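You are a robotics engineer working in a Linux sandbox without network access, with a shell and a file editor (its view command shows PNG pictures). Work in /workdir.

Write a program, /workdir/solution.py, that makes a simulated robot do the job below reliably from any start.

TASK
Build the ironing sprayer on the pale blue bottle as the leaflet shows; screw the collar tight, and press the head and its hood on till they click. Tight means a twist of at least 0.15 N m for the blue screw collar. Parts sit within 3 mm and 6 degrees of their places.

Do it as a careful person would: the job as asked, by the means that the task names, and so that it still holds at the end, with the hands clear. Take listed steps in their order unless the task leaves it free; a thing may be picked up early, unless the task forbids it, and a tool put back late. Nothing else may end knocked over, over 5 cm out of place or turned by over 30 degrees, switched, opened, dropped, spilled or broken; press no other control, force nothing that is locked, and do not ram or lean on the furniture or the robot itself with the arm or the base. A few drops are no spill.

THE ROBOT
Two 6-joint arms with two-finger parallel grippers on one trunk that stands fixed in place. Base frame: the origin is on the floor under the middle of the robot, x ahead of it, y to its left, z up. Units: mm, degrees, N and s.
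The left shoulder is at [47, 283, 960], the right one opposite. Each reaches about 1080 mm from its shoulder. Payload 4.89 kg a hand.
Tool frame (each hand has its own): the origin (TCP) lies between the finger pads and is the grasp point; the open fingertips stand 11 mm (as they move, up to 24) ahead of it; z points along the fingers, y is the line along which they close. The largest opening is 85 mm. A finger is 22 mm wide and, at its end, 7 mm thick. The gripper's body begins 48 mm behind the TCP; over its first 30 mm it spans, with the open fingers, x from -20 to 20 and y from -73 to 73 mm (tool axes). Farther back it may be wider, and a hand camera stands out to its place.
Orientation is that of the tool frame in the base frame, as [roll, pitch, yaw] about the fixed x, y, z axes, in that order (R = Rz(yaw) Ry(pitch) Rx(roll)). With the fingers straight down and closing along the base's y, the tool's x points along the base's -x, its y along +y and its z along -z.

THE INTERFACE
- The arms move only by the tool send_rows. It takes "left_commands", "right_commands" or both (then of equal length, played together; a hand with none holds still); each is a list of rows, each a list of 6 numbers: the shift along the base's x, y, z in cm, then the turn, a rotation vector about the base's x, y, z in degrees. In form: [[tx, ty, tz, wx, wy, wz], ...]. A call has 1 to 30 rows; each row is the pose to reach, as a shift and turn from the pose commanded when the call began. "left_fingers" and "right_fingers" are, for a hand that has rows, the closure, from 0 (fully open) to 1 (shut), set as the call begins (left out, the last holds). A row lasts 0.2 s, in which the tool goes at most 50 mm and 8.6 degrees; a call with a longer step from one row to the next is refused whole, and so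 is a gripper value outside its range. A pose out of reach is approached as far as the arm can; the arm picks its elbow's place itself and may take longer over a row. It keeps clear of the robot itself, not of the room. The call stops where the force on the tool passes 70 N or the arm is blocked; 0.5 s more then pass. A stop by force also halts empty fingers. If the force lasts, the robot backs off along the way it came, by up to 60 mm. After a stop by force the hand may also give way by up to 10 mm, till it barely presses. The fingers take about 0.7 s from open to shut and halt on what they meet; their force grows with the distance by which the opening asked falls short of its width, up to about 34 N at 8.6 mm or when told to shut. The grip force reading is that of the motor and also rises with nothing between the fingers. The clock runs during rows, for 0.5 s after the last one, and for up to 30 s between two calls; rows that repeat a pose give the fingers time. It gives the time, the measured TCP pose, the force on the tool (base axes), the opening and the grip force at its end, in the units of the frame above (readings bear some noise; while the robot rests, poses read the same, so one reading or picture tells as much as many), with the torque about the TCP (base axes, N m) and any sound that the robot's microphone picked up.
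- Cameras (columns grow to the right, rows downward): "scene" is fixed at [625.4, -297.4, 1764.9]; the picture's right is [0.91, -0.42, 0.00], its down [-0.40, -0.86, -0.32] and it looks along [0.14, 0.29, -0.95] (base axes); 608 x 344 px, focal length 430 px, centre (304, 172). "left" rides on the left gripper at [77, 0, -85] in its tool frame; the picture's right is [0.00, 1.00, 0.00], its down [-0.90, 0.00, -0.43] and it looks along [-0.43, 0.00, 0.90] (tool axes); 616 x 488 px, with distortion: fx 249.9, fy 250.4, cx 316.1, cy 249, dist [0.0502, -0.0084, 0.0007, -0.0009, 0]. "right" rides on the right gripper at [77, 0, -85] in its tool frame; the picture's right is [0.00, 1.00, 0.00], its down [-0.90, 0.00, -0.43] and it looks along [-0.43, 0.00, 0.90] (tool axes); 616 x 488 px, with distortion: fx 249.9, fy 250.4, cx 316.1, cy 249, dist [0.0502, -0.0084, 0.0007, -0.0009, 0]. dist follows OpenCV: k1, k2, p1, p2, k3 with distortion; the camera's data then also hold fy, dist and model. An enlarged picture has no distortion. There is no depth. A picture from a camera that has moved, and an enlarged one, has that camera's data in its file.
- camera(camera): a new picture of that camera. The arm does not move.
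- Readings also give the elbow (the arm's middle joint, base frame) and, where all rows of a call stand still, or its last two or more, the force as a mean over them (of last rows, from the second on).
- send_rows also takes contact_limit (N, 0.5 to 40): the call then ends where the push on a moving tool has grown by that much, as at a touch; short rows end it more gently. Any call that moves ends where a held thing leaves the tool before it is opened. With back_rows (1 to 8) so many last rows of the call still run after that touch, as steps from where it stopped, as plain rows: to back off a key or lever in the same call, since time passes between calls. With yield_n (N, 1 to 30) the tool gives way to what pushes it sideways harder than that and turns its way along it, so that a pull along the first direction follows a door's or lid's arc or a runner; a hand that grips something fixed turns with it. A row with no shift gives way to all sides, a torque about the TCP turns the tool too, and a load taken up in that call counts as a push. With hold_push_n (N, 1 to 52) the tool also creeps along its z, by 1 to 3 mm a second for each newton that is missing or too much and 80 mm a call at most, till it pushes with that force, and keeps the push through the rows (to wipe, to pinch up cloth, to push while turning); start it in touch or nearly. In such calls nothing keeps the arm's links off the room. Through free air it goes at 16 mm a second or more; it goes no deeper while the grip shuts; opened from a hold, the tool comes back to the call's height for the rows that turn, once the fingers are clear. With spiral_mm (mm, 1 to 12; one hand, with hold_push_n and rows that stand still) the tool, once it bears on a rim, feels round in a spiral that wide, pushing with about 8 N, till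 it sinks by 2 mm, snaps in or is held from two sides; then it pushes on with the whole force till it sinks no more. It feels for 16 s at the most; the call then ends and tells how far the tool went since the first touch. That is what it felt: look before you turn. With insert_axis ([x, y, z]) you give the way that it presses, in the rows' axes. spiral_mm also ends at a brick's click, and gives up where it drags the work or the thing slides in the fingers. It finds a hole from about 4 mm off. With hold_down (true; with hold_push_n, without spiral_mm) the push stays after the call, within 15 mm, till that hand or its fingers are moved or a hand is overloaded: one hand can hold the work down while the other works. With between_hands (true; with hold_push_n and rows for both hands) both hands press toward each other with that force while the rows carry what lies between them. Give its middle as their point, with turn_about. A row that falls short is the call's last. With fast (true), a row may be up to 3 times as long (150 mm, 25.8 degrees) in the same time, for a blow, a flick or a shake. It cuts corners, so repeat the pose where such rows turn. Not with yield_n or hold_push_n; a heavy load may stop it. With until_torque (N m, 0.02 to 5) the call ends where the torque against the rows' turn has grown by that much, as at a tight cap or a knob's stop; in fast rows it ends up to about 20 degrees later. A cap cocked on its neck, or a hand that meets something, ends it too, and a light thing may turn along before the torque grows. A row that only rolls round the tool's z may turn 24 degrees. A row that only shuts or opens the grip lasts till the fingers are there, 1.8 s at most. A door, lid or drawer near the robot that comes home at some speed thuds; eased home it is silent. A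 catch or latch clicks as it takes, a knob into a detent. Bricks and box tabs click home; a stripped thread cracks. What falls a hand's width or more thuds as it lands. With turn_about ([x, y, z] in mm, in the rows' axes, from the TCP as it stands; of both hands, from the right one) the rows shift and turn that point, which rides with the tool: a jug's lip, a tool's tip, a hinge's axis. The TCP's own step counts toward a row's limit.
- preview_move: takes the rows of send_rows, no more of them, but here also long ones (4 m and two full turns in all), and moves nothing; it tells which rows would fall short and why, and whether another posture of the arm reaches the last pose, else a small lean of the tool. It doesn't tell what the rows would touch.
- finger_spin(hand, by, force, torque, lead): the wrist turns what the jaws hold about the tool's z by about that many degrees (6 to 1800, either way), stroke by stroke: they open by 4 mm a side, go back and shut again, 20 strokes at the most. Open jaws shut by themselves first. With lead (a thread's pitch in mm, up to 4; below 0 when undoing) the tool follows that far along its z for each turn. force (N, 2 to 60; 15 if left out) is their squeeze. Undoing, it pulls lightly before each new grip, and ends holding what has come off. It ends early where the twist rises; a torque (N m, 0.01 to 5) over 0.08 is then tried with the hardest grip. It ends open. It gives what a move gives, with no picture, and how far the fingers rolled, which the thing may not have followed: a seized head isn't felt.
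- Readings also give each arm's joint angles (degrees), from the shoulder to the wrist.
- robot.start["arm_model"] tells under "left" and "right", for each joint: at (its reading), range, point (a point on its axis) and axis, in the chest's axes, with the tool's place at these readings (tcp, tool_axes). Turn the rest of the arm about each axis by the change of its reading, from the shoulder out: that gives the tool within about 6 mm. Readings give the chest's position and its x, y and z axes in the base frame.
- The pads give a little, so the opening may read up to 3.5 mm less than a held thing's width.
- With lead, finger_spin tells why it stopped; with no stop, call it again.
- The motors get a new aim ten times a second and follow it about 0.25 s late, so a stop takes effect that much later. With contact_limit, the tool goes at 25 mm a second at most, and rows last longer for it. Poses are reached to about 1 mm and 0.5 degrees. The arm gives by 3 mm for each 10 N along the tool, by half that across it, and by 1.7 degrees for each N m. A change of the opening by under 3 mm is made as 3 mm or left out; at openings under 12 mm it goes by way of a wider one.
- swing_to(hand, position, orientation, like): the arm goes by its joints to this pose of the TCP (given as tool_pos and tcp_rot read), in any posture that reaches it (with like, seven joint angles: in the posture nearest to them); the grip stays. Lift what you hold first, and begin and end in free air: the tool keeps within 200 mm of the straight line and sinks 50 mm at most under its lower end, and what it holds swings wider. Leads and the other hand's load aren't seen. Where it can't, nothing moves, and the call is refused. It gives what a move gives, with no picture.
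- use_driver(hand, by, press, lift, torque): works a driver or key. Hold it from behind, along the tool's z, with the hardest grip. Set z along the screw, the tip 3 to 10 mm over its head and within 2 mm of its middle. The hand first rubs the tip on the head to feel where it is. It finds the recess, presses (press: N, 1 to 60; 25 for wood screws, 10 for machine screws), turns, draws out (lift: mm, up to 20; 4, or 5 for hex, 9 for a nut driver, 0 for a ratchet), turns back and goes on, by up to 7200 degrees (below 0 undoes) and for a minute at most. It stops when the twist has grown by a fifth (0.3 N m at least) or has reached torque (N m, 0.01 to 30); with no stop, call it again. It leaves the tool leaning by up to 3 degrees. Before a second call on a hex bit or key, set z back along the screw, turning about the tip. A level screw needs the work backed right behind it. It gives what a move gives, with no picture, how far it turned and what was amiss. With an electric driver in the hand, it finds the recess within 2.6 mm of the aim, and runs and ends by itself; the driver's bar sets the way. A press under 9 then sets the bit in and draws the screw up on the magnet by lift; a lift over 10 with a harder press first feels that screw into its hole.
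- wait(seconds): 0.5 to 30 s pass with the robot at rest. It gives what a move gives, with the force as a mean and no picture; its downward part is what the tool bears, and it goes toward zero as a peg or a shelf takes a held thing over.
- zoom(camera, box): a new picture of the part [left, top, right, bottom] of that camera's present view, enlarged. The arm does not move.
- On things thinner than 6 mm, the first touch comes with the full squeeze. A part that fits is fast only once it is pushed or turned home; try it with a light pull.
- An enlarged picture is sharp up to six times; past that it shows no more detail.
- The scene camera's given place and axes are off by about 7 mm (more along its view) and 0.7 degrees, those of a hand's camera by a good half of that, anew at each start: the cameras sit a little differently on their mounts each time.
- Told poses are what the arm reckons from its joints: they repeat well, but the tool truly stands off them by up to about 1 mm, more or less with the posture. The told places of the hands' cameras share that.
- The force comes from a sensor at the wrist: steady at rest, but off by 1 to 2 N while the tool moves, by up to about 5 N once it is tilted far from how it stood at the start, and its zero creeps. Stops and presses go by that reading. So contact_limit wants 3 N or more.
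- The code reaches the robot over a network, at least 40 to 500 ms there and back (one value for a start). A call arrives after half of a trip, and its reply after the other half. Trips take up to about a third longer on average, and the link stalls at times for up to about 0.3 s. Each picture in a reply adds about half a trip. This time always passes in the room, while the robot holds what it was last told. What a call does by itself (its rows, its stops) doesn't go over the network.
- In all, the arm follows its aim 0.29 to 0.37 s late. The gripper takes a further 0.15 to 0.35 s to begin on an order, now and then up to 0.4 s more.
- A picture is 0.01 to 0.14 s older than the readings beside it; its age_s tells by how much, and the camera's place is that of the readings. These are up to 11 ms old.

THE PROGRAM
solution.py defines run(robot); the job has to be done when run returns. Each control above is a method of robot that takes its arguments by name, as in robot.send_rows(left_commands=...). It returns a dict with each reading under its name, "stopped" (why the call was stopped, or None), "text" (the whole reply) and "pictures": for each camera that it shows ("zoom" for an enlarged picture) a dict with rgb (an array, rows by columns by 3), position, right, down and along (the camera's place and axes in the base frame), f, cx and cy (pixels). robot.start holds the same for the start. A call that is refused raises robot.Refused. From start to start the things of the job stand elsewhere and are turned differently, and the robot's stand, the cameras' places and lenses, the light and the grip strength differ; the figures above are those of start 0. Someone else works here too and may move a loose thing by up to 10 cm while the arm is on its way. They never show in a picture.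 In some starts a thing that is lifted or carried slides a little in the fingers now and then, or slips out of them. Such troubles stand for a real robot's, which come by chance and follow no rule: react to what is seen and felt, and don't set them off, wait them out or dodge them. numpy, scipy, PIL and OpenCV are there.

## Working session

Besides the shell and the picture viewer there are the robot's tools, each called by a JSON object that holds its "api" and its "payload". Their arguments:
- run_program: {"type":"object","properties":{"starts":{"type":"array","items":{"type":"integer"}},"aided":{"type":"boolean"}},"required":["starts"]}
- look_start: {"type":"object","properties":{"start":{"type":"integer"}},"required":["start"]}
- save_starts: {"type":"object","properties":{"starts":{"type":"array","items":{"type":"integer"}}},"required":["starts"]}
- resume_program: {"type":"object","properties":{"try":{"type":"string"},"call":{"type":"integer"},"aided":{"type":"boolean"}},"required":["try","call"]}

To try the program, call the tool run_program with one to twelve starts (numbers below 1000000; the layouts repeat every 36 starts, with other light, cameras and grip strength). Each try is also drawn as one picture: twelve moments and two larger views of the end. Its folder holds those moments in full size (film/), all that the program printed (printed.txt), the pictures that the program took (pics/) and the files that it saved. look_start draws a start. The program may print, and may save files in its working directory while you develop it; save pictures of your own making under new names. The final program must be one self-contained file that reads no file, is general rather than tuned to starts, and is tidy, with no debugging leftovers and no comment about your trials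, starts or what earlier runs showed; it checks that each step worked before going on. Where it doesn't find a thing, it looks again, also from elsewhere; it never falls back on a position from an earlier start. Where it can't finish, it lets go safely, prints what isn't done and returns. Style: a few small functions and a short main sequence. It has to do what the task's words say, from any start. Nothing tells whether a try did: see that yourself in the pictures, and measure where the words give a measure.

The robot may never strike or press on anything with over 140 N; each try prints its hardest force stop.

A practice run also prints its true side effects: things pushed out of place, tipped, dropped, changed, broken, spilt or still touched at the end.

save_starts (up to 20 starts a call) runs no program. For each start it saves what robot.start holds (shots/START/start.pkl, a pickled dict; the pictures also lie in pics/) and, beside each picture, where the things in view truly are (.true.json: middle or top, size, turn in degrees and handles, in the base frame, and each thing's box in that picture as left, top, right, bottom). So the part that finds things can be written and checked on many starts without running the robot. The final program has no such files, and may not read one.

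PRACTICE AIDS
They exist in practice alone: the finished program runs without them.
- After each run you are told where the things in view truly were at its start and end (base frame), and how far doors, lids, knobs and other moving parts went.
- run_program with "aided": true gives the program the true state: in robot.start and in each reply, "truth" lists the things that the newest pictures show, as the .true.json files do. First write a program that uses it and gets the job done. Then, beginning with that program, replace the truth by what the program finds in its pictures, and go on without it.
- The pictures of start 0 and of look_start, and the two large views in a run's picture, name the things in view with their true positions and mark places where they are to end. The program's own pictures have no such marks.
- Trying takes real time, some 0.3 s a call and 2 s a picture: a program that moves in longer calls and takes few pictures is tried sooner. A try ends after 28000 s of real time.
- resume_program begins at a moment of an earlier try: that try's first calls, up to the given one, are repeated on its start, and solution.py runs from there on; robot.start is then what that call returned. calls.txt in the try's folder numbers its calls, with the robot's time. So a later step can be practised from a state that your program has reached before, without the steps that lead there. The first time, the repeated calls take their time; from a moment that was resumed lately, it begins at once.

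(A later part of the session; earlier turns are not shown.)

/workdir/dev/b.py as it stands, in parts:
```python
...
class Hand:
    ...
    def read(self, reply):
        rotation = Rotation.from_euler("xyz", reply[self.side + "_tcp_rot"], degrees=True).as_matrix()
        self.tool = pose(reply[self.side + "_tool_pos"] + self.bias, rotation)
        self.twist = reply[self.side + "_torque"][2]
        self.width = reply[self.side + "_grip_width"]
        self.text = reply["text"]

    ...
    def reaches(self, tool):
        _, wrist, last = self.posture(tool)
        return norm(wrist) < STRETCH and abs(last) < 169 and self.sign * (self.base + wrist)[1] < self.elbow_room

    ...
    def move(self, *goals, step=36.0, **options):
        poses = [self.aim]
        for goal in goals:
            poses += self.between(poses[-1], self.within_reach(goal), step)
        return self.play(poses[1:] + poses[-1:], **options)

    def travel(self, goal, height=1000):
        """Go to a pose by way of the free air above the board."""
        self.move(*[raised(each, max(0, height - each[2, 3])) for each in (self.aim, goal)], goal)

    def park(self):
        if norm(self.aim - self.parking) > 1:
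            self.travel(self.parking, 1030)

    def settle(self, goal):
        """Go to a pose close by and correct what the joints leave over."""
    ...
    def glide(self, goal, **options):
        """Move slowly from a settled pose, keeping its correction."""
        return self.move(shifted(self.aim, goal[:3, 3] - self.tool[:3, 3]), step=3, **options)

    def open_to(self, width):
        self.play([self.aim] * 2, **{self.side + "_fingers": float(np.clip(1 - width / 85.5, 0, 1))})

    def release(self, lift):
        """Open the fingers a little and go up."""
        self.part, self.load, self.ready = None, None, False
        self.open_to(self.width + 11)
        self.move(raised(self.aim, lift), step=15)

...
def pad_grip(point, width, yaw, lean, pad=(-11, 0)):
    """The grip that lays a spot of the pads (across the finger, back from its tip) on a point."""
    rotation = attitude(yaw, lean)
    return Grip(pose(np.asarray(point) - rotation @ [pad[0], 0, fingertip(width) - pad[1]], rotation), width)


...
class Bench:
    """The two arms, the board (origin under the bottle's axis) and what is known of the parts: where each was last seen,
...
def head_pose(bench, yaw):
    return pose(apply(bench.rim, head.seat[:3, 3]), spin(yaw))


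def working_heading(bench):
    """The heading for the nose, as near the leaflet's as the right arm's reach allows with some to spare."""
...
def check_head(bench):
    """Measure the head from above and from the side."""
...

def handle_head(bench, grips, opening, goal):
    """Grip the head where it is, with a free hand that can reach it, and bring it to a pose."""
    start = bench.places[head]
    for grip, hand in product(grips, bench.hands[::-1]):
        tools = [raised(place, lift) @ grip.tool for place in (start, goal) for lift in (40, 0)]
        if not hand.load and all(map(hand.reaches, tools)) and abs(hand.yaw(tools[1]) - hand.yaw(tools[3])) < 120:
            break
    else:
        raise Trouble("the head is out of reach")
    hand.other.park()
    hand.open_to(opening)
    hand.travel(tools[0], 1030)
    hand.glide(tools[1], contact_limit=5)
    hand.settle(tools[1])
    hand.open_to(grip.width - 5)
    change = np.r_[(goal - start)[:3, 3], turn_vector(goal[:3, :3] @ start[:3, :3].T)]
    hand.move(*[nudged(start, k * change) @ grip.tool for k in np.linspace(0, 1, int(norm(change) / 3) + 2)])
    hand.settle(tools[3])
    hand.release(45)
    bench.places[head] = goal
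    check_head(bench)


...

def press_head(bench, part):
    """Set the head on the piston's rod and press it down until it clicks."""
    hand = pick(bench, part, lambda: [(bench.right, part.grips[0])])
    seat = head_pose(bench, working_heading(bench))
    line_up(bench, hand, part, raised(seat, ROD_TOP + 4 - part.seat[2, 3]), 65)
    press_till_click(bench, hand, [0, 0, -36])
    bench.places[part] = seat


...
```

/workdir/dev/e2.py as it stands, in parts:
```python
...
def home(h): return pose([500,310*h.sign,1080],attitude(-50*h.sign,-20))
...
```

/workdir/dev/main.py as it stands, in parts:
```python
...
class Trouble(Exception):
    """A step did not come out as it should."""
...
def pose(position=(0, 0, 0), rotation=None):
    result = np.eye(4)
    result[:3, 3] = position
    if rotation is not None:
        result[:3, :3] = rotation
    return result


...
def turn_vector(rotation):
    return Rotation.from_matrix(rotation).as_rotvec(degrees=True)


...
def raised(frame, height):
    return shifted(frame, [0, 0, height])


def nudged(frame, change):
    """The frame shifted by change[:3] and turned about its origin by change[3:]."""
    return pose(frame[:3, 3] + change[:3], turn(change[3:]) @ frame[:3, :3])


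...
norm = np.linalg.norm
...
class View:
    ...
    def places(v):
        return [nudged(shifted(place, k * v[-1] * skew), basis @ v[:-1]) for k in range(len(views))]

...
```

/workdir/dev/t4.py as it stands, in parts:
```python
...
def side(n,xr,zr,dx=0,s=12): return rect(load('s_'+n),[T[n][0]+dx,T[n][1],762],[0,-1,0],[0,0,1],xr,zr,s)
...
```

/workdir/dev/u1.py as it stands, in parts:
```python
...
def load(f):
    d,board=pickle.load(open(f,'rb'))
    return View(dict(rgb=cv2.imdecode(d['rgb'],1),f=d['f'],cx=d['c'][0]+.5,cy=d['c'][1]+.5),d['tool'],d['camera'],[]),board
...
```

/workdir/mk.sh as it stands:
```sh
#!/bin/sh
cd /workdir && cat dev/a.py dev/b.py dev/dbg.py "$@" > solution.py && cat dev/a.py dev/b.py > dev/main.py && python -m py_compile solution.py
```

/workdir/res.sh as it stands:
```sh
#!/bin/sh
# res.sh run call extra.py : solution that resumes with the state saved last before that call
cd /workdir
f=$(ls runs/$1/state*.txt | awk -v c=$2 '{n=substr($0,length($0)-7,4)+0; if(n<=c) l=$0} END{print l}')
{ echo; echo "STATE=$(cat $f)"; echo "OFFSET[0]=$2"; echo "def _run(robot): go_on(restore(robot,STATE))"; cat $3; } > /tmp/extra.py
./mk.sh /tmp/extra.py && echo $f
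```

```bash
cd /workdir && cat dev/dbg.py dev/w.py dev/u2.py lay.py; ls dev runs
```

```text
# ======== DEV ========
import pickle, os, time, sys, traceback
from PIL import Image
np.set_printoptions(precision=2, suppress=True, linewidth=200)
LOG=open('log.txt','w',buffering=1)
def log(*a): print(*a,file=LOG)
_fit=fit; _n=[0]; CALLS=[0]; TRUTH={}; T0=time.time()
def shape_name(s): return next((k for k,v in globals().items() if v is s and k.isupper()),'grp')
def overlay(shape,view,place,screens=()):
    im=np.ascontiguousarray((255*(view.rgb/255.)**.8).astype('u1'))
    _,px,_=view.outline(shape,place,screens)
    for p in px: cv2.circle(im,(int(round(p[0]*8)),int(round(p[1]*8))),8,(255,0,255),-1,cv2.LINE_AA,3)
    return im
def fit(shape,views,place,give,reach=0.0,screens=(),axes=np.eye(3)):
    out,score=_fit(shape,views,place,give,reach,screens,axes)
    by=sys._getframe(1).f_code.co_name
    if by=='fit_loose': by=sys._getframe(2).f_code.co_name
    if by=='inspect' and not sys._getframe(2).f_locals.get('shown'): return out,score
    if by=='measure_head':
        SC.append(round(score,2))
        if reach: return out,score
    if by=='bottle_lean': return out,score
    if by=='calibrate' or (by=='<listcomp>' and shape is NECK): return out,score
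    _n[0]+=1; name=f'f{_n[0]:03d}_{shape_name(shape)}'
    im=np.hstack([overlay(shape,v,out,screens) for v in views]); cv2.putText(im,f'{name} {score:.2f} {by}',(5,20),0,.7,(255,255,0),2)
    Image.fromarray(im).save(f'{name}.jpg',quality=85)
    if KEEP: pickle.dump(([dict(rgb=cv2.imencode('.jpg',v.rgb,[1,96])[1],f=v.focal,c=v.centre,camera=v.camera,tool=v.tool,hands=v.hands) for v in views],place,out,by),open(f'{name}.pkl','wb'))
    if by=='measure_held': log(f'  {name} {by} c{CALLS[0]}: d={(inv(place)@out)[:3,3]} r={turn_vector((inv(place)@out)[:3,:3])} s={score:.2f}')
    elif by!='measure_head': log(f'  {name} {by} c{CALLS[0]}: {out[:3,3]} d={out[:3,3]-place[:3,3]} up={np.degrees(out[:2,2])} yaw={heading(out[:3,0]):.1f} s={score:.2f}')
    return out,score
class Spy:
    def __init__(s,robot): s._r=robot; s.start=robot.start; s.Refused=robot.Refused
    def __getattr__(s,k):
        f=getattr(s._r,k)
        def g(**kw):
            CALLS[0]+=1; r=f(**kw)
            if r.get('truth'):
                for t in (r['truth']['things'] if isinstance(r['truth'],dict) else r['truth']): TRUTH[t['name']]=(CALLS[0],t)
            extra=[l for l in r['text'].split('\n') if l and not l.startswith(('t:','left_','right_','chest','stops so far','left joints','right joints')) and k not in('zoom','camera')]
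            if extra: log(f'  [{CALLS[0]} {k} t={r.get("t")}]',' | '.join(extra).replace('the force on the tool changed by as much as was asked; the commanded pose now lies on the row\'s line, as far along as the tool got','contact')[:300])
            if k=='send_rows':
                side='left' if 'left_commands' in kw else 'right'
                TRACE.write(f"{CALLS[0]} {sys._getframe(2).f_code.co_name}<{sys._getframe(3).f_code.co_name} {side} n={len(kw[side+'_commands'])} {r[side+'_tool_pos']} {r[side+'_tcp_rot']} F={r[side+'_force']} T={r[side+'_torque']} w={r[side+'_grip_width']} g={r[side+'_grasp_force']}\n")
            return r
        return g
TRACE=open('trace.txt','w',buffering=1)
def tr(*names):
    for n,(c,t) in TRUTH.items():
        if c>=CALLS[0]-2 and any(k in n for k in names): log('   T',n,t['centre'],t['yaw'],t['tilt'],t['foot_top_z'])
def logged(name,after=None):
    f=globals()[name]
    def g(*a,**k):
        if after is None: log(f'== {name}',*[x.name for x in a if isinstance(x,Part)],f'c{CALLS[0]} {time.time()-T0:.0f}s')
        try: r=f(*a,**k)
        except Trouble as e: log(f'!! {name} c{CALLS[0]}: {e}'); raise
        if after: after(r,*a)
        return r
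    g.__name__=name; globals()[name]=g
for n in ('lower_in','screw_collar','press_head','slide_on','press_hood','square_up','reposition','stand_back','handle_head'): logged(n)
def _cal(r,h,rim): log('  cal',h.side,r[:3,3],(inv(CAMERA)@h.mount)[:3,3],turn_vector((inv(CAMERA)@h.mount)[:3,:3]))
logged('calibrate',_cal)
_take=take; _inspect=inspect
def take(b,p,h,g,place):
    log('  take',p.name,h.side,[k for k,x in enumerate(p.grips) if x is g],f'w={g.width:.1f} yaw={h.yaw(place@g.tool):.0f} lean={tilt(place@g.tool@tipped(180)):.0f} room={b.ground(p).room(place@g.tool,gripper_points(g.width))}')
    return _take(b,p,h,g,place)
def inspect(hand,part,places):
    middle, views = apply(places[0], part.middle), []
    look=hand.look
    hand.look=lambda *a: (views.append(look(*a)),views[-1])[1]
    try: place,score=_inspect(hand,part,places)
    finally: del hand.look
    log(f'  inspect {part.name} n={len(places)} {place[:3,3]} up={place[2,:3]} yaw={heading(place[:3,1])-90:.0f} s={score:.2f}'); tr(part.name)
    _n[0]+=1; Image.fromarray(np.hstack([overlay(part.shape,v,place) for v in views])).save(f'f{_n[0]:03d}_inspect.jpg',quality=85)
    return place,score
logged('working_heading',lambda r,*a: log('  heading',r))
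logged('offset_on_head',lambda r,*a: log('  offset',r))
def _mh(r,b,*a):
    p=b.places[head]; log(f'  HEAD c{CALLS[0]} {(p-head_pose(b,0))[:3,3]} nod={-np.degrees(p[2,0]):.1f} roll={np.degrees(p[2,1]):.1f} yaw={nose_heading(b):.1f} slack',{q.name:round(float(b.slack[q]),1) for q in riders(b)},SC); SC.clear()
SC=[]
logged('measure_head',_mh)
logged('check_head',lambda r,b: tr('head','trigger','nozzle','bottle'))
logged('bottle_lean',lambda r,*a: log('  lean',round(r,2)))
logged('round_part_seated',lambda r,b,h,p: r or (log('  NOT seated'),tr(p.name)))
_patches=patches; _s=[0]
def patches(view,board):
    found=list(_patches(view,board)); _s[0]+=1
    pickle.dump((dict(rgb=cv2.imencode('.png',view.rgb)[1],f=view.focal,c=view.centre,camera=view.camera,tool=view.tool),board),open(f'survey{_s[0]:02d}.pkl','wb'))
    Image.fromarray(view.rgb).save(f'survey{_s[0]:02d}.jpg',quality=85)
    return found
logged('survey',lambda r,b,h,*a: log('  survey',_s[0],h.side,f'c{CALLS[0]}',' '.join(f'{p.name}:{k[0][0]:.2f}x{len(k)}'+('' if p.stand is not None and abs(k[0][1]-b.board@p.stand).max()<.01 else str((inv(b.board)@k[0][1])[:2,3].round().astype(int).tolist())) for p,k in r.items())))
_run=run
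def run(robot):
    try: _run(Spy(robot))
    except Exception: log(traceback.format_exc()); print(traceback.format_exc()[-600:])
    log(f'end c{CALLS[0]} {time.time()-T0:.0f}s')
def dump_state(b):
    st=dict(board=b.board.tolist(),done=len(b.done),slack={p.name:float(x) for p,x in b.slack.items()},places={p.name:q.tolist() for p,q in b.places.items()},hands=[dict(mount=h.mount.tolist(),bias=h.bias.tolist(),elbow=float(min(h.elbow_room,9999)),hue=np.asarray(getattr(h,'mat_colour',0)).tolist()) for h in b.hands])
    open(f'state{CALLS[0]+OFFSET[0]:04d}.txt','w').write(repr(st))
OFFSET=[0]
def restore(robot,st):
    b=Bench(robot); by={p.name:p for p in PARTS}
    b.board=np.array(st['board']); b.done=STEPS[:st['done'] if 'done' in st else len(st['mounted'])+(len(st['mounted'])>8)]; b.places={by[n]:np.array(q) for n,q in st['places'].items()}
    b.slack={p:st.get('slack',{}).get(p.name,0) for p in (trigger,nozzle)}
    for h,d in zip(b.hands,st['hands']):
        h.mount=np.array(d['mount']); h.bias=np.array(d['bias']); h.elbow_room=d['elbow']; h.mat_colour=np.array(d['hue']); h.read(robot.start); h.aim=h.tool
    return b
def dumping(name):
    f=globals()[name]
    def g(b,*a,**k):
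        dump_state(b); return f(b,*a,**k)
    g.__name__=name; globals()[name]=g
for n in ('lower_in','screw_collar','press_head','slide_on','press_hood','square_up'): dumping(n)
STEPS=[s._replace(action=globals()[s.action.__name__]) for s in STEPS]

KEEP=True
_look=Hand.look
def look(self,*a):
    v=_look(self,*a); v.hands=[(h.width,h.tool,h.load and h.load.tool) for h in (self,self.other)]; return v
Hand.look=look
def go_on(b): work(b.left.robot,b)
import sys; sys.path.insert(0,'dev'); sys.path.insert(0,'.')
from u1 import *
class Fake: start=pickle.load(open('shots/0/start.pkl','rb'))
def make(s):
    T=truth(s); b=Bench(Fake)
    B=np.array(T['yellow guide bush']['centre'])+[120,110,0] if 'yellow guide bush' in T else np.array(T['white spray head']['centre'])+[120,259,0]
    b.board=pose([B[0],B[1],762]); b.left.elbow_room=B[1]+490
    for p in PARTS:
        if p in (barrel,spring,piston,collar,hood):
            t=T[NAMES[p.name]]; b.places[p]=pose([*t['centre'][:2],762],spin(0 if p.round else t['yaw']+180))
        else: b.places[p]=b.board@p.stand
    for h in b.hands: h.travel=h.glide=h.open_to=h.move=lambda *a,**k:None
    return b
OUT=[]
def fake_take(b,p,h,g,place):
    k=[k for k,x in enumerate(p.grips) if x is g]
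    OUT.append(f'{h.side[0].upper()}{k[0] if k else "p"}w{g.width:.0f}l{tilt(place@g.tool@tipped(180)):.0f}r{b.ground(p).room(place@g.tool,gripper_points(g.width))}')
    if k: raise StopIteration
main.take=fake_take; main.find=lambda *a:None
def plan(b,p):
    OUT.clear(); step=[s for s,q in STEPS if q is p][0]
    try: step(b,p)
    except StopIteration: pass
    except Trouble as e: OUT.append('FAIL')
    return '>'.join(OUT)
def mount(b,p):
    b.mounted.append(p); b.places[p]=b.rim@p.seat if p in PARTS[:8] else head_pose(b,working_heading(b))@(p.seat if p is not head else pose())
if __name__=='__main__':
  if sys.argv[1]=='fall':
    rng=np.random.default_rng(1)
    for s in map(int,sys.argv[2:]):
        b=make(s)
        for p in PARTS:
            home=b.places[p]; out=f'{s} {p.name}:'; t=time.time()
            for i,rest in enumerate(p.rests):
              for rep in range(2):
                for _ in range(100):
                    q=pose([*(home[:2,3]+rng.normal(0,25,2)),762],spin(rng.uniform(0,360)))@rest
                    b.places[p]=q
                    if b.ground(p).room(raised(q,3),p.cloud)>=3: break
                out+=f' [{i}]'+plan(b,p)
            print(out,f'{time.time()-t:.0f}s',flush=True); mount(b,p)
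  else:
    for s in map(int,sys.argv[1:]):
        b=make(s); out=f'{s:2d}'
        for p in PARTS:
            r=plan(b,p); out+=f' {p.name[:3]}:{r}' if '>' in r or r[1]!='0' or r[-1]!='8' else ''; mount(b,p)
        print(out,flush=True)
import json,pickle
import numpy as np
def truth(s):
    d={}
    for c in ['scene','left','right']:
        for t in json.load(open(f'shots/{s}/pics/000_{c}.true.json'))['things']:
            d[t['name']]=t
    return d
if __name__=='__main__':
  names=set()
  for s in range(36): names|=set(truth(s))
  print(names)
  for s in range(36):
    d=truth(s)
    b=np.array(d['yellow guide bush']['centre'])+[120,110,0] if 'yellow guide bush' in d else np.array(d['white spray head']['centre'])+[120,259,0]
    out=f'{s:2d} B={b[:2]} z={d["blue screw collar"]["foot_top_z"][0]} '
    for n in ['white pump barrel','steel return spring','green pump piston','blue screw collar','blue head hood']:
        if n in d:
            c=np.array(d[n]['centre'])-b
            out+=f'{n.split()[-1][:4]}({c[0]:4.0f},{c[1]:4.0f},{d[n]["yaw"]:4.0f}) '
        else: out+=' '*21
    for n,o in {'black neck seal':(-120,110),'long dip tube':(-120,240),'steel valve ball':(-15,120),'blue trigger':(-10,-119),'red spray nozzle':(-10,-205),'white spray head':(-120,-259),'pale blue sprayer bottle':(0,0)}.items():
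        if n in d:
            c=np.array(d[n]['centre'])-b
            if abs(c[:2]-o).max()>0.5 or d[n]['yaw']!=-90: out+=f' !{n}{c[:2]}{d[n]["yaw"]}'
    print(out)
dev:
a.py
a_v1.py
b.py
b_v1.py
base.py
core.py
core_v1.py
dbg.py
debug.py
e0.py
e1.py
e2.py
exp.py
main.py
mont.py
n1.py
r1.py
r2.py
s1.py
t1.py
t2.py
t3.py
t4.py
t5.py
t6.py
t7.py
u1.py
u2.py
v1.py
v2.py
views_head.pkl
views_hood.pkl
w.py
x_survey.py

runs:
003_start1
004_start0
005_start0
006_start0
007_start0
008_start0
009_start0
010_start27
011_start5
012_start5
013_start5
014_start5
015_start5
016_start5
017_start5
018_start5
019_start5
020_start5
021_start5
022_start5
023_start5
024_start5
025_start5
026_start5
027_start1
027_start12
027_start22
027_start8
028_start0
028_start12
028_start14
028_start18
028_start19
028_start2
028_start26
028_start29
028_start33
028_start35
028_start4
028_start8
029_start0
029_start8
030_start8
031_start0
031_start29
032_start29
033_start29
034_start29
```

```bash
cd /workdir && ls runs/034_start29 | grep -v '^f[0-9]' ; cat runs/034_start29/log.txt | cut -c1-220 | head -90; cat dev/u1.py; ls start0 start0/pics pics | head -40
```

```text
calls.txt
film
film.png
log.txt
pics
printed.txt
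solution.py
state0442.txt
state0500.txt
state0548.txt
state0560.txt
state0571.txt
state0582.txt
state0593.txt
state0604.txt
state0615.txt
survey01.jpg
survey01.pkl
survey02.jpg
survey02.pkl
trace.txt
== slide_on trigger c0 1032s
  heading 71.0
  HEAD c6 [0.27 0.78 0.45] nod=-0.7 roll=-0.8 yaw=74.2 slack {} [0.88, 0.88, 0.88]
   T blue trigger [925.0, -119.0, 806.0] -90.0 0 [779.0, 834.0]
   T red spray nozzle [925.0, -205.0, 784.0] -90.0 0 [776.0, 792.0]
   T white spray head [938.0, 11.0, 927.0] -106.0 1 [913.0, 941.0]
   T blue head hood [881.0, -218.0, 773.0] 96.0 0 [762.0, 785.0]
   T pale blue sprayer bottle [935.0, 0.0, 824.0] -91.0 0 [762.0, 887.0]
  survey 1 right c9 trigger:1.20x1 nozzle:1.36x1 hood:0.93x6[-55, -219]
  take trigger right [0] w=16.0 yaw=-90 lean=45 room=8
  f002_grp take c12: [ 924.51 -124.08  825.95] d=[ 0.15 -0.44  0.  ] up=[0. 0.] yaw=90.1 s=0.83
  HEAD c26 [0.28 0.64 0.73] nod=-0.6 roll=-2.1 yaw=74.2 slack {} [0.82, 0.81, 0.8]
  f004_grp measure_held c28: d=[-0.83  0.19  0.25] r=[0.35 0.75 0.05] s=0.84
  offset [-65.42  -1.86  60.78]
  lean 0.09
  HEAD c32 [0.43 0.49 0.62] nod=-0.5 roll=-1.7 yaw=73.8 slack {} [0.82, 0.83, 0.83]
  f006_grp measure_held c34: d=[ 0.39 -0.03 -0.11] r=[ 0.1  -0.34 -0.2 ] s=0.85
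  offset [31.52  0.84  0.15]
  lean 0.17
  HEAD c41 [0.23 0.2  0.63] nod=-0.9 roll=-1.8 yaw=73.5 slack {} [0.9, 0.9, 0.9]
  f008_grp measure_held c43: d=[-0.27  0.36  0.44] r=[-0.16  0.08 -0.4 ] s=0.78
  offset [21.08 -0.54 -0.38]
  lean 0.1
  HEAD c47 [ 0.11 -0.03  0.59] nod=-2.1 roll=-2.1 yaw=73.3 slack {} [0.88, 0.89, 0.89]
  f010_grp measure_held c49: d=[-0.02 -0.03  0.04] r=[-0.11  0.28 -0.16] s=0.86
  offset [ 9.55 -0.16 -0.35]
  lean -0.64
  HEAD c54 [-0.42 -0.43  1.14] nod=-3.4 roll=-1.5 yaw=73.0 slack {} [0.9, 0.89, 0.91]
  f012_grp measure_held c56: d=[ 0.2   0.13 -0.24] r=[0.23 0.02 0.09] s=0.85
  offset [ 0.16 -0.7  -0.45]
== slide_on nozzle c58 1189s
  heading 71.0
  HEAD c64 [1.58 2.53 1.33] nod=1.5 roll=-1.6 yaw=73.5 slack {'trigger': -0.0} [0.49, 0.77, 0.83, 0.77, 0.8]
   T blue trigger [943.0, 26.0, 911.0] -107.0 2 [883.0, 939.0]
   T red spray nozzle [925.0, -205.0, 784.0] -90.0 0 [776.0, 792.0]
   T white spray head [938.0, 13.0, 926.0] -107.0 2 [912.0, 941.0]
   T blue head hood [881.0, -218.0, 773.0] 96.0 0 [762.0, 785.0]
   T pale blue sprayer bottle [935.0, 0.0, 824.0] -91.0 0 [762.0, 887.0]
  survey 2 right c67 nozzle:1.41x1 hood:0.92x6[-55, -219]
  take nozzle right [0] w=16.0 yaw=-90 lean=45 room=5
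  f014_NOZZLE take c70: [ 924.46 -214.58  784.45] d=[ 0.18 -0.04  0.  ] up=[0. 0.] yaw=90.0 s=0.95
  HEAD c81 [-0.54  2.16  1.24] nod=1.4 roll=-1.0 yaw=73.6 slack {'trigger': 0.0} [0.86, 0.86, 0.86, 0.87]
  f016_grp measure_held c83: d=[ 0.29 -0.24 -0.23] r=[-0.06  0.22 -0.13] s=0.85
  offset [-63.45  -0.34  35.05]
  lean 0.32
  HEAD c87 [0.47 1.77 0.87] nod=1.5 roll=-1.3 yaw=73.3 slack {'trigger': -0.2} [0.85, 0.9, 0.84, 0.83]
  f018_grp measure_held c89: d=[-0.26  0.29  0.42] r=[ 0.21  1.74 -0.21] s=0.86
  offset [21.58  0.72 -0.28]
  lean 0.24
  HEAD c96 [0.82 1.5  0.77] nod=1.5 roll=-1.7 yaw=72.8 slack {'trigger': -0.1} [0.78, 0.91, 0.82, 0.79]
  f020_grp measure_held c98: d=[-0.28  0.34  0.42] r=[ 0.05 -0.24 -0.06] s=0.87
  offset [10.8  -0.17  0.3 ]
  lean 0.36
  HEAD c102 [-1.1   0.38  1.77] nod=2.6 roll=-2.0 yaw=73.0 slack {'trigger': 0.0} [0.84, 0.89, 0.85, 0.86]
  f022_grp measure_held c104: d=[ 0.41  0.14 -0.57] r=[ 0.07  0.36 -0.09] s=0.99
  offset [ 0.32 -2.15 -0.13]
== press_hood hood c106 1336s
  heading 71.0
  HEAD c112 [0.96 1.66 1.14] nod=6.6 roll=-0.9 yaw=71.8 slack {'trigger': 0.2, 'nozzle': 1.8} [0.61, 0.42, 0.64, 0.37, 0.41, 0.39, 0.58, 0.38, 0.48, 0.32, 0.83, 0.91, 0.78, 0.94, 0.84]
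   T blue trigger [943.0, 26.0, 909.0] -107.0 6 [880.0, 937.0]
   T red spray nozzle [947.0, 39.0, 927.0] -107.0 7 [918.0, 936.0]
   T white spray head [939.0, 13.0, 926.0] -108.0 6 [909.0, 943.0]
   T blue head hood [881.0, -218.0, 773.0] 96.0 0 [762.0, 785.0]
   T pale blue sprayer bottle [935.0, 0.0, 824.0] -90.0 0 [762.0, 887.0]
== handle_head c112 1357s
!! handle_head c112: the head is out of reach
!! press_hood c112: the head is out of reach
== stand_back c112 1357s
== press_hood hood c118 1374s
  heading 71.0
  HEAD c123 [0.92 1.66 0.61] nod=6.7 roll=-1.0 yaw=71.7 slack {'trigger': 0.3, 'nozzle': 1.9} [0.82, 0.85, 0.78, 0.92, 0.82]
   T blue trigger [943.0, 26.0, 909.0] -107.0 6 [880.0, 937.0]
   T red spray nozzle [947.0, 39.0, 927.0] -107.0 7 [918.0, 936.0]
   T white spray head [939.0, 13.0, 926.0] -108.0 6 [909.0, 943.0]
   T blue head hood [881.0, -218.0, 773.0] 96.0 0 [762.0, 785.0]
   T pale blue sprayer bottle [935.0, 0.0, 824.0] -90.0 0 [762.0, 887.0]
== handle_head c123 1386s
!! handle_head c123: the head is out of reach
!! press_hood c123: the head is out of reach
== stand_back c123 1386s
== press_hood hood c129 1399s
  heading 71.0
  HEAD c134 [0.94 1.67 1.09] nod=6.6 roll=-1.0 yaw=71.8 slack {'trigger': 0.2, 'nozzle': 1.8} [0.84, 0.89, 0.79, 0.92, 0.83]
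   T blue trigger [943.0, 26.0, 909.0] -107.0 6 [880.0, 937.0]
   T red spray nozzle [947.0, 39.0, 927.0] -107.0 7 [918.0, 936.0]
   T white spray head [939.0, 13.0, 926.0] -108.0 6 [909.0, 943.0]
   T blue head hood [881.0, -218.0, 773.0] 96.0 0 [762.0, 785.0]
   T pale blue sprayer bottle [935.0, 0.0, 824.0] -90.0 0 [762.0, 887.0]
== handle_head c134 1412s
!! handle_head c134: the head is out of reach
import sys; sys.path.insert(0,'dev'); sys.path.insert(0,'.')
from main import *
import main, pickle, glob, time
from lay import truth
np.set_printoptions(precision=1,suppress=True,linewidth=170)
NAMES={'seal':'black neck seal','barrel':'white pump barrel','dip tube':'long dip tube','ball':'steel valve ball','spring':'steel return spring','piston':'green pump piston','bush':'yellow guide bush','collar':'blue screw collar','head':'white spray head','trigger':'blue trigger','nozzle':'red spray nozzle','hood':'blue head hood'}
def load(f):
    d,board=pickle.load(open(f,'rb'))
    return View(dict(rgb=cv2.imdecode(d['rgb'],1),f=d['f'],cx=d['c'][0]+.5,cy=d['c'][1]+.5),d['tool'],d['camera'],[]),board
if __name__=='__main__':
  res={p.name:[[],[]] for p in PARTS}
  for d in sorted(glob.glob('runs/028_start*')):
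    s=int(d.split('start')[1]); T=truth(s)
    for f in sorted(glob.glob(d+'/survey*.pkl')):
        v,board=load(f); seen=sightings(v,PARTS,board)
        for p in PARTS:
            c=np.array(T[NAMES[p.name]]['centre'] if NAMES[p.name] in T else apply(board@p.stand,p.middle))
            r=seen.get(p,[])
            ok=[(m,q) for m,q in r if norm(apply(q,p.middle)[:2]-c[:2])<10]
            bad=[(m,q) for m,q in r if norm(apply(q,p.middle)[:2]-c[:2])>=10]
            px=v.project(c)
            if (px>5).all() and (px<[611,483]).all(): res[p.name][0].append(f'{ok[0][0]:.2f}x{len(ok)}' if ok else f'MISS{s}')
            if bad and bad[0][0]>.55: res[p.name][1].append(f'{s}:{bad[0][0]:.2f}{(inv(board)@bad[0][1])[:2,3].round().astype(int).tolist()}'.replace(' ',''))
  for k,(a,b) in res.items(): print(k,*a); print('    false',*b)
pics:
m0.png
m1.png
m2.png
m3.png
n1.png
n2.png
n3.png
n4.png
n5.png
n6.png
n7.png
n8.png
s1.png
s2.png
s3.png

start0:
pics

start0/pics:
000_left.json
000_left.png
000_right.json
000_right.png
000_scene.json
000_scene.png
```

```bash
cd /workdir && cat runs/034_start29/trace.txt | sed -n 1,200p | cut -c1-200 | awk '$1>=46 && $1<=112'
```

```text
50 move<glide right n=5 [937.7, 15.1, 959.0] [177.3, -45.2, 75.2] F=[2.6, 2.7, 4.6] T=[-0.78, 0.4, 0.13] w=16.1 g=24.0
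52 move<glide right n=2 [938.6, 15.8, 958.5] [177.4, -45.2, 75.1] F=[2.9, 2.4, 5.1] T=[-0.77, 0.44, 0.18] w=16.1 g=23.9
57 open_to<release right n=2 [938.6, 15.7, 958.6] [177.3, -45.2, 75.2] F=[3.0, 2.3, 5.1] T=[-0.76, 0.44, 0.19] w=27.3 g=0.1
58 move<release right n=4 [937.9, 15.5, 994.2] [177.3, -45.2, 75.2] F=[2.5, 2.4, 4.8] T=[-0.75, 0.38, 0.15] w=27.3 g=0.1
59 move<travel right n=22 [855.6, -22.3, 1071.0] [179.8, 9.7, -142.0] F=[1.8, 2.1, 0.5] T=[-0.29, 0.25, -0.04] w=27.3 g=0.1
60 move<travel right n=6 [881.9, -17.1, 1079.7] [179.9, 20.1, -114.7] F=[2.2, 1.5, 2.2] T=[-0.34, 0.33, 0.05] w=27.3 g=0.1
61 open_to<watch left n=2 [795.5, 51.2, 1010.8] [179.9, 42.1, 158.3] F=[0.8, -1.8, 0.4] T=[0.17, 0.15, 0.12] w=85.1 g=0.1
62 move<travel left n=4 [790.2, 32.7, 1010.8] [-179.9, 42.1, 165.5] F=[1.3, -0.8, 0.8] T=[0.07, 0.24, 0.04] w=85.1 g=0.1
65 move<travel left n=16 [460.1, 349.7, 1109.7] [180.0, 15.2, 140.1] F=[1.1, 0.0, 1.2] T=[0.04, 0.21, -0.01] w=85.1 g=0.0
66 move<travel right n=12 [817.5, -187.1, 1062.4] [-179.9, 10.3, 179.7] F=[1.8, 1.7, 0.9] T=[-0.26, 0.29, -0.06] w=27.3 g=0.1
68 open_to<take right n=2 [817.4, -186.9, 1062.4] [-179.8, 10.3, 179.7] F=[1.9, 1.8, 0.9] T=[-0.27, 0.31, -0.06] w=38.1 g=0.0
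69 move<travel right n=22 [925.1, -211.8, 847.2] [-179.5, -44.9, 89.4] F=[2.3, 2.0, 4.5] T=[-0.71, 0.19, 0.24] w=38.1 g=0.0
71 open_to<take right n=2 [925.1, -211.8, 847.3] [-179.5, -44.8, 89.4] F=[2.1, 2.1, 4.8] T=[-0.74, 0.18, 0.22] w=25.3 g=0.1
72 move<settle right n=2 [925.2, -211.7, 835.1] [-179.5, -44.8, 89.4] F=[1.7, 1.7, 4.5] T=[-0.68, 0.13, 0.18] w=25.3 g=0.1
73 move<glide right n=11 [925.0, -211.7, 804.8] [-179.5, -44.8, 89.4] F=[1.8, 1.7, 4.4] T=[-0.67, 0.13, 0.2] w=25.3 g=0.1
74 move<settle right n=2 [925.0, -211.7, 805.0] [-179.5, -44.8, 89.4] F=[1.7, 1.9, 4.4] T=[-0.69, 0.13, 0.19] w=25.3 g=0.0
75 open_to<take right n=2 [925.0, -211.7, 805.0] [-179.5, -44.8, 89.4] F=[1.9, 2.0, 4.8] T=[-0.73, 0.15, 0.21] w=16.1 g=29.3
76 move<take right n=5 [925.5, -211.8, 850.4] [-179.5, -44.8, 89.4] F=[2.0, 1.7, 3.9] T=[-0.64, 0.15, 0.22] w=16.1 g=28.9
77 move<travel right n=13 [924.9, -29.1, 987.7] [178.0, -43.3, 74.8] F=[2.9, 2.2, 5.1] T=[-0.77, 0.43, 0.21] w=16.1 g=28.9
78 open_to<watch left n=2 [459.7, 349.8, 1109.8] [180.0, 15.1, 140.1] F=[0.7, 0.2, 0.8] T=[-0.01, 0.12, -0.01] w=85.1 g=0.0
79 move<travel left n=16 [797.2, 54.2, 1011.0] [-179.9, 42.1, 157.0] F=[0.5, -1.0, 1.0] T=[0.11, 0.16, 0.09] w=85.1 g=0.1
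84 move<bring_to_head right n=10 [949.1, 51.1, 950.8] [179.0, -43.3, 74.2] F=[2.0, 2.0, 4.8] T=[-0.71, 0.32, 0.13] w=16.1 g=29.2
90 move<settle right n=2 [949.3, 48.8, 951.9] [178.7, -41.3, 73.9] F=[2.0, 2.3, 4.8] T=[-0.75, 0.34, 0.1] w=16.1 g=29.2
91 settle<slide_on right n=2 [948.9, 47.5, 950.9] [178.7, -41.4, 73.9] F=[2.1, 2.5, 5.3] T=[-0.78, 0.36, 0.1] w=16.1 g=29.1
92 settle<slide_on right n=2 [948.3, 48.5, 951.5] [178.2, -41.7, 74.2] F=[2.6, 2.5, 4.6] T=[-0.72, 0.41, 0.15] w=16.1 g=28.9
93 move<glide right n=4 [947.0, 40.9, 951.9] [178.1, -41.7, 74.2] F=[2.5, 2.2, 4.6] T=[-0.7, 0.38, 0.1] w=16.1 g=28.6
99 move<glide right n=5 [943.7, 29.6, 951.7] [178.2, -41.7, 74.2] F=[2.8, 2.7, 4.1] T=[-0.73, 0.42, 0.12] w=16.1 g=28.7
105 open_to<release right n=2 [943.6, 29.8, 952.0] [178.2, -41.7, 74.2] F=[2.9, 2.9, 4.4] T=[-0.76, 0.43, 0.13] w=27.3 g=0.2
106 move<release right n=4 [943.8, 29.8, 986.9] [178.2, -41.7, 74.2] F=[2.5, 2.5, 4.1] T=[-0.68, 0.36, 0.14] w=27.3 g=0.1
107 move<travel right n=22 [846.2, -21.3, 1069.4] [179.7, 7.9, -148.8] F=[0.8, 1.4, 1.0] T=[-0.24, 0.12, -0.04] w=27.3 g=0.0
108 move<travel right n=7 [881.2, -15.0, 1078.7] [-180.0, 20.4, -114.5] F=[1.5, 2.1, 2.6] T=[-0.44, 0.24, 0.0] w=27.3 g=0.1
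109 open_to<watch left n=2 [797.1, 54.2, 1011.0] [-179.9, 42.1, 157.0] F=[0.3, -0.8, 0.2] T=[0.07, 0.09, 0.06] w=85.1 g=0.1
110 move<travel left n=5 [790.3, 32.4, 1011.2] [-179.7, 42.1, 165.8] F=[1.0, -1.4, 0.9] T=[0.13, 0.23, 0.1] w=85.1 g=0.1
```

View /workdir/runs/034_start29/film.png

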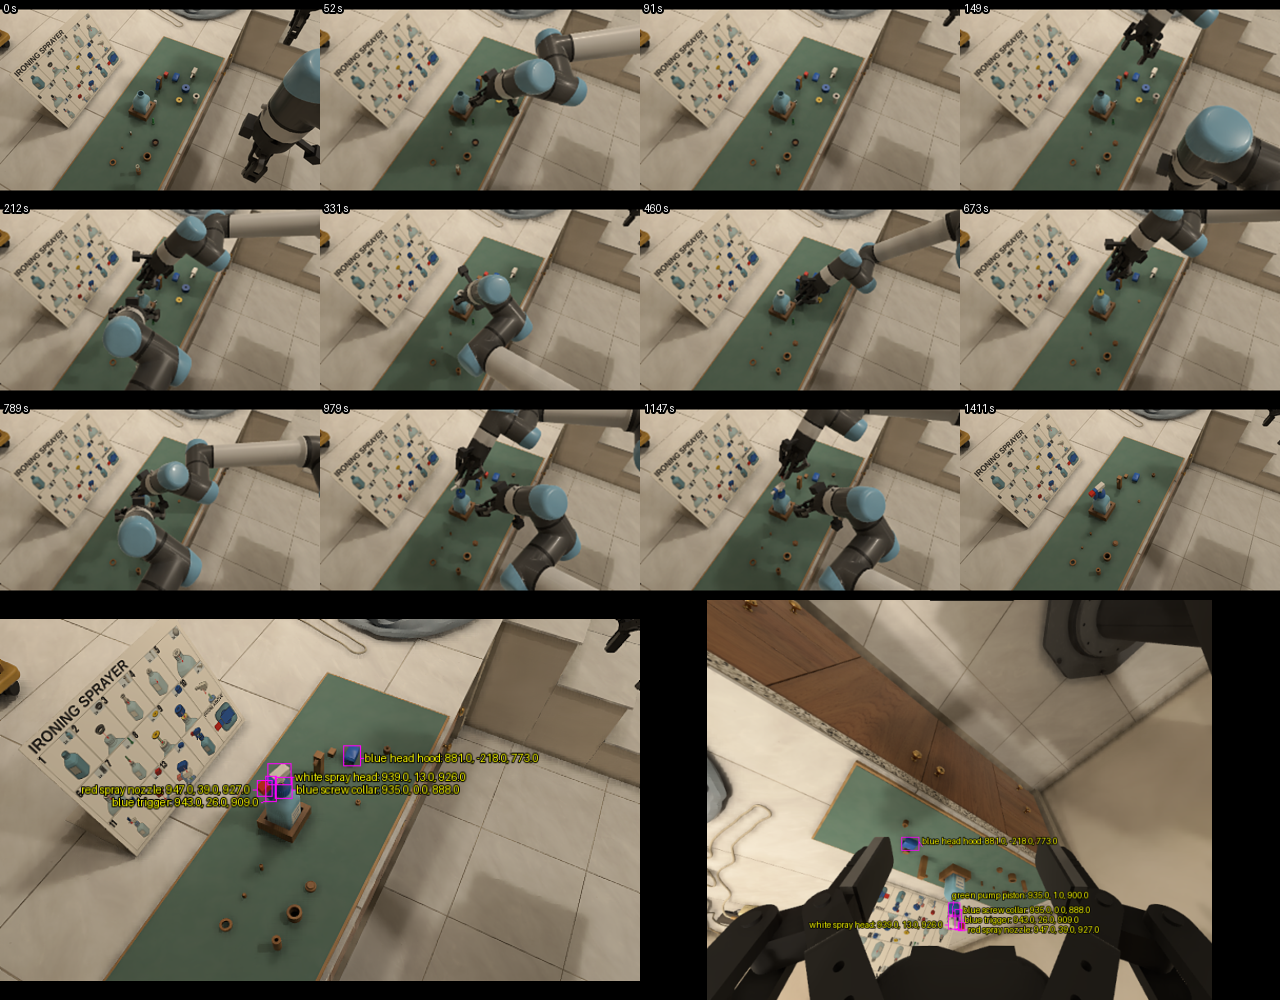

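```bash
cd /workdir && ./mk.sh && cat > dev/r3.py <<'E'
import sys; sys.path.insert(0,'dev'); sys.path.insert(0,'.')
from u1 import *
class Fake: start=pickle.load(open('shots/0/start.pkl','rb'))
Bs=[(785,0),(785,150),(835,0),(835,100),(835,150),(885,0),(885,50),(885,100),(885,150),(935,0),(935,50)]
for B in Bs:
    b=Bench(Fake); b.board=pose([*B,762]); b.left.elbow_room=B[1]+490
    w=working_heading(b)
    print(B,w)
    for name,mk in (('side',lambda s,l:pad_grip([-3,0,19],18,s,l,(0,8))),('long',lambda s,l:pad_grip([13,0,18],66,s-90,l,(0,6)))):
      for yaw in {w,89}:
        out=[]
        for h in b.hands:
            for s in (180,0):
                ok=[l for l in (-50,-45,-35,-25,-15,0,15,25,35,45,50) if all(h.reaches(raised(head_pose(b,yaw),z)@mk(s,l).tool) for z in (0,40))]
                if ok: out.append(f'{h.side[0]}{s}:{ok[0]}..{ok[-1]}')
        print('    ',name,yaw,*out)
E
python dev/r3.py
```

```text
(785, 0) 89.0
     side 89.0 l180:-50..0 l0:0..50 r180:0..50 r0:-50..0
     long 89.0 l180:0..50 l0:-50..0 r180:0..50 r0:-50..0
(785, 150) 89.0
     side 89.0 l180:-50..50 l0:-50..50 r180:25..50 r0:-50..-25
     long 89.0 l0:-50..15 r180:25..50 r0:-50..-25
(835, 0) 89.0
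     side 89.0 l180:-50..-15 l0:15..50 r180:15..50 r0:-50..-15
     long 89.0 l180:15..50 l0:-50..-15 r180:15..50 r0:-50..-15
(835, 100) 89.0
     side 89.0 l180:-50..15 l0:-15..50 r180:25..50 r0:-50..-25
     long 89.0 l180:0..35 l0:-50..0 r180:25..50 r0:-50..-25
(835, 150) 86.0
     side 89 l180:-50..25 l0:-25..50 r180:35..50 r0:-50..-35
     side 86.0 l180:-50..35 l0:-35..50 r180:35..50 r0:-50..-35
     long 89 l0:-50..0 r180:35..50 r0:-50..-35
     long 86.0 l0:-50..0 r180:35..50 r0:-50..-35
(885, 0) 89.0
     side 89.0 l180:-50..-35 l0:35..50 r180:35..50 r0:-50..-35
     long 89.0 l180:15..50 l0:-50..-15 r180:15..50 r0:-50..-15
(885, 50) 89.0
     side 89.0 l180:-50..-25 l0:25..50 r180:35..50 r0:-50..-35
     long 89.0 l180:15..50 l0:-50..-15 r180:25..50 r0:-50..-25
(885, 100) 74.0
     side 89 l180:-50..-15 l0:15..50 r180:45..50 r0:-50..-45
     side 74.0 r180:35..50 r0:-50..-35
     long 89 l180:15..25 l0:-50..-15 r180:35..50 r0:-50..-35
     long 74.0 l0:-50..-15 r180:45..50 r0:-50..-45
(885, 150) 23.0
     side 89 l180:-50..-15 l0:15..50
     side 23.0 l180:0..50 l0:-50..0 r0:-50..-35
     long 89 l0:-50..0 r180:45..50 r0:-50..-45
     long 23.0 l180:15..50 l0:-50..-15
(935, 0) 71.0
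     side 89
     side 71.0 r180:35..50 r0:-50..-35
     long 89 l180:25..50 l0:-50..-25 r180:35..50 r0:-50..-35
     long 71.0 l0:-50..-25 r180:35..50 r0:-50..-35
(935, 50) 50.0
     side 89
     side 50.0 r180:35..50 r0:-50..-35
     long 89 l180:25..45 l0:-50..-25 r180:35..50 r0:-50..-35
     long 50.0 l180:25..50 l0:-50..-25
```

```bash
cd /workdir && python - <<'E'
import re
s=open('dev/b.py').read()
a=s.index('def handle_head(')
b=s.index('def press_head(')
new='''def handle_head(bench, goal):
    """Grip the head lengthwise, which drives trigger and nozzle home, and bring it to a pose."""
    start = bench.places[head]
    back, front = -25.5 if hood in bench.mounted else -20, 45.6 + bench.slack[nozzle] if nozzle in bench.mounted else 41.8
    for lean, hand, side in product((-30, 30, -40, 40, -50, 50), bench.hands, (-90, 90)):
        grip = pad_grip([(back + front) / 2, 0, 18], front - back, side, lean, (0, 6))
        tools = [raised(place, lift) @ grip.tool for place in (start, goal) for lift in (30, 0)]
        if not hand.load and all(map(hand.reaches, tools)) and abs(hand.yaw(tools[1]) - hand.yaw(tools[3])) < 120:
            break
    else:
        raise Trouble("the head is out of reach")
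    hand.other.park()
    hand.open_to(85.5)
    hand.travel(tools[0], 1030)
    if hand.glide(tools[1], contact_limit=5):
        raise Trouble("the fingers met something beside the head")
    hand.settle(tools[1])
    hand.open_to(grip.width - 5)
    change = np.r_[(goal - start)[:3, 3], turn_vector(goal[:3, :3] @ start[:3, :3].T)]
    hand.move(*[nudged(start, k * change) @ grip.tool for k in np.linspace(0, 1, int(norm(change) / 3) + 2)])
    hand.settle(tools[3])
    hand.release(45)
    bench.places[head] = goal


def set_straight(bench, yaw, tolerance):
    """See to it that the head is upright with its nose at this heading, and that the nozzle is home."""
    goal = head_pose(bench, yaw)
    check_head(bench)
    for spare in (0, 0, 0, 2):
        error = norm(turn_vector(goal[:3, :3] @ bench.places[head][:3, :3].T))
        if max(error, 2 * bench.slack[nozzle] if nozzle in bench.mounted else 0) < tolerance + spare:
            return
        handle_head(bench, goal)
        check_head(bench)
    raise Trouble("the head does not stay straight")


'''
open('dev/b.py','w').write(s[:a]+new+s[b:])
E
tail -5 runs/034_start29/calls.txt | cut -c1-150; sed -n '546,552p' runs/034_start29/calls.txt | cut -c1-150; ./res.sh 034_start29 548 dev/w.py
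```

```text
622 1397.9 s send_rows
623 1399.5 s send_rows
624 1401.5 s send_rows
625 1405.7 s send_rows
626 1410.6 s send_rows
546 1181.6 s zoom
547 1183.6 s send_rows
548 1185.5 s send_rows
549 1191.0 s send_rows
550 1193.5 s send_rows
551 1195.0 s send_rows
552 1197.1 s send_rows
runs/034_start29/state0548.txt
```

{"api": "resume_program", "payload": {"try": "034_start29", "call": 548, "aided": true}}

```text
start 29: the program ran to its end; ended at 2226 s after 384 calls; force stops 2, the hardest at 91 N; side effects: none; picture: runs/035_start29/film.png
truly, at the start (base frame, mm): black neck seal middle [815.0, 110.0, 774.0], turned -90.0 degrees; white pump barrel middle [752.0, -138.0, 788.0], turned 77.0 degrees; long dip tube middle [815.0, 240.0, 802.0], turned -90.0 degrees; steel return spring middle [901.0, -53.0, 774.0], turned -150.0 degrees; green pump piston middle [864.0, 36.0, 785.0], turned 79.0 degrees; yellow guide bush middle [815.0, -110.0, 774.0], turned -90.0 degrees; blue trigger middle [925.0, -119.0, 806.0], turned -90.0 degrees; red spray nozzle middle [925.0, -205.0, 784.0], turned -90.0 degrees; blue screw collar middle [815.0, -180.0, 773.0], turned -90.0 degrees; white spray head middle [815.0, -259.0, 789.0], turned -90.0 degrees; blue head hood middle [881.0, -218.0, 773.0], turned 96.0 degrees
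truly, at the end (base frame, mm): green pump piston middle [935.0, 1.0, 900.0], turned 77.0 degrees; blue trigger middle [943.0, 26.0, 910.0], turned -109.0 degrees; red spray nozzle middle [947.0, 36.0, 929.0], turned -109.0 degrees; blue screw collar middle [935.0, 0.0, 888.0], turned -43.0 degrees; white spray head middle [939.0, 13.0, 926.0], turned -109.0 degrees; blue head hood middle [786.0, -194.0, 774.0], turned 119.0 degrees
truly, parts that move: left built-in cupboard door turns from 0 (shut) to 108 (open) degrees: 0 at the start, 0 to 0 on the way, 0 at the end
Trouble: stopped in row 5 (right hand): the force on the tool passed its limit at 82 N (the readings are from after the stop) (hand on the other arm); the commanded pose is now the measured one
Trouble: stopped in row 5 (right hand): the force on the tool passed its limit at 91 N (the readings are from after the stop) (hand on the other arm); the commanded pose is now the measured one
Trouble: the hood cannot be gripped
Trouble: the hood is not where it was seen
Trouble: the hood cannot be gripped
Trouble: the hood is not where it was seen
Trouble: the part is not in the fingers as it should be
Trouble: the part is not in the fingers as it should be
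Not done: press on the hood; set the head straight
```

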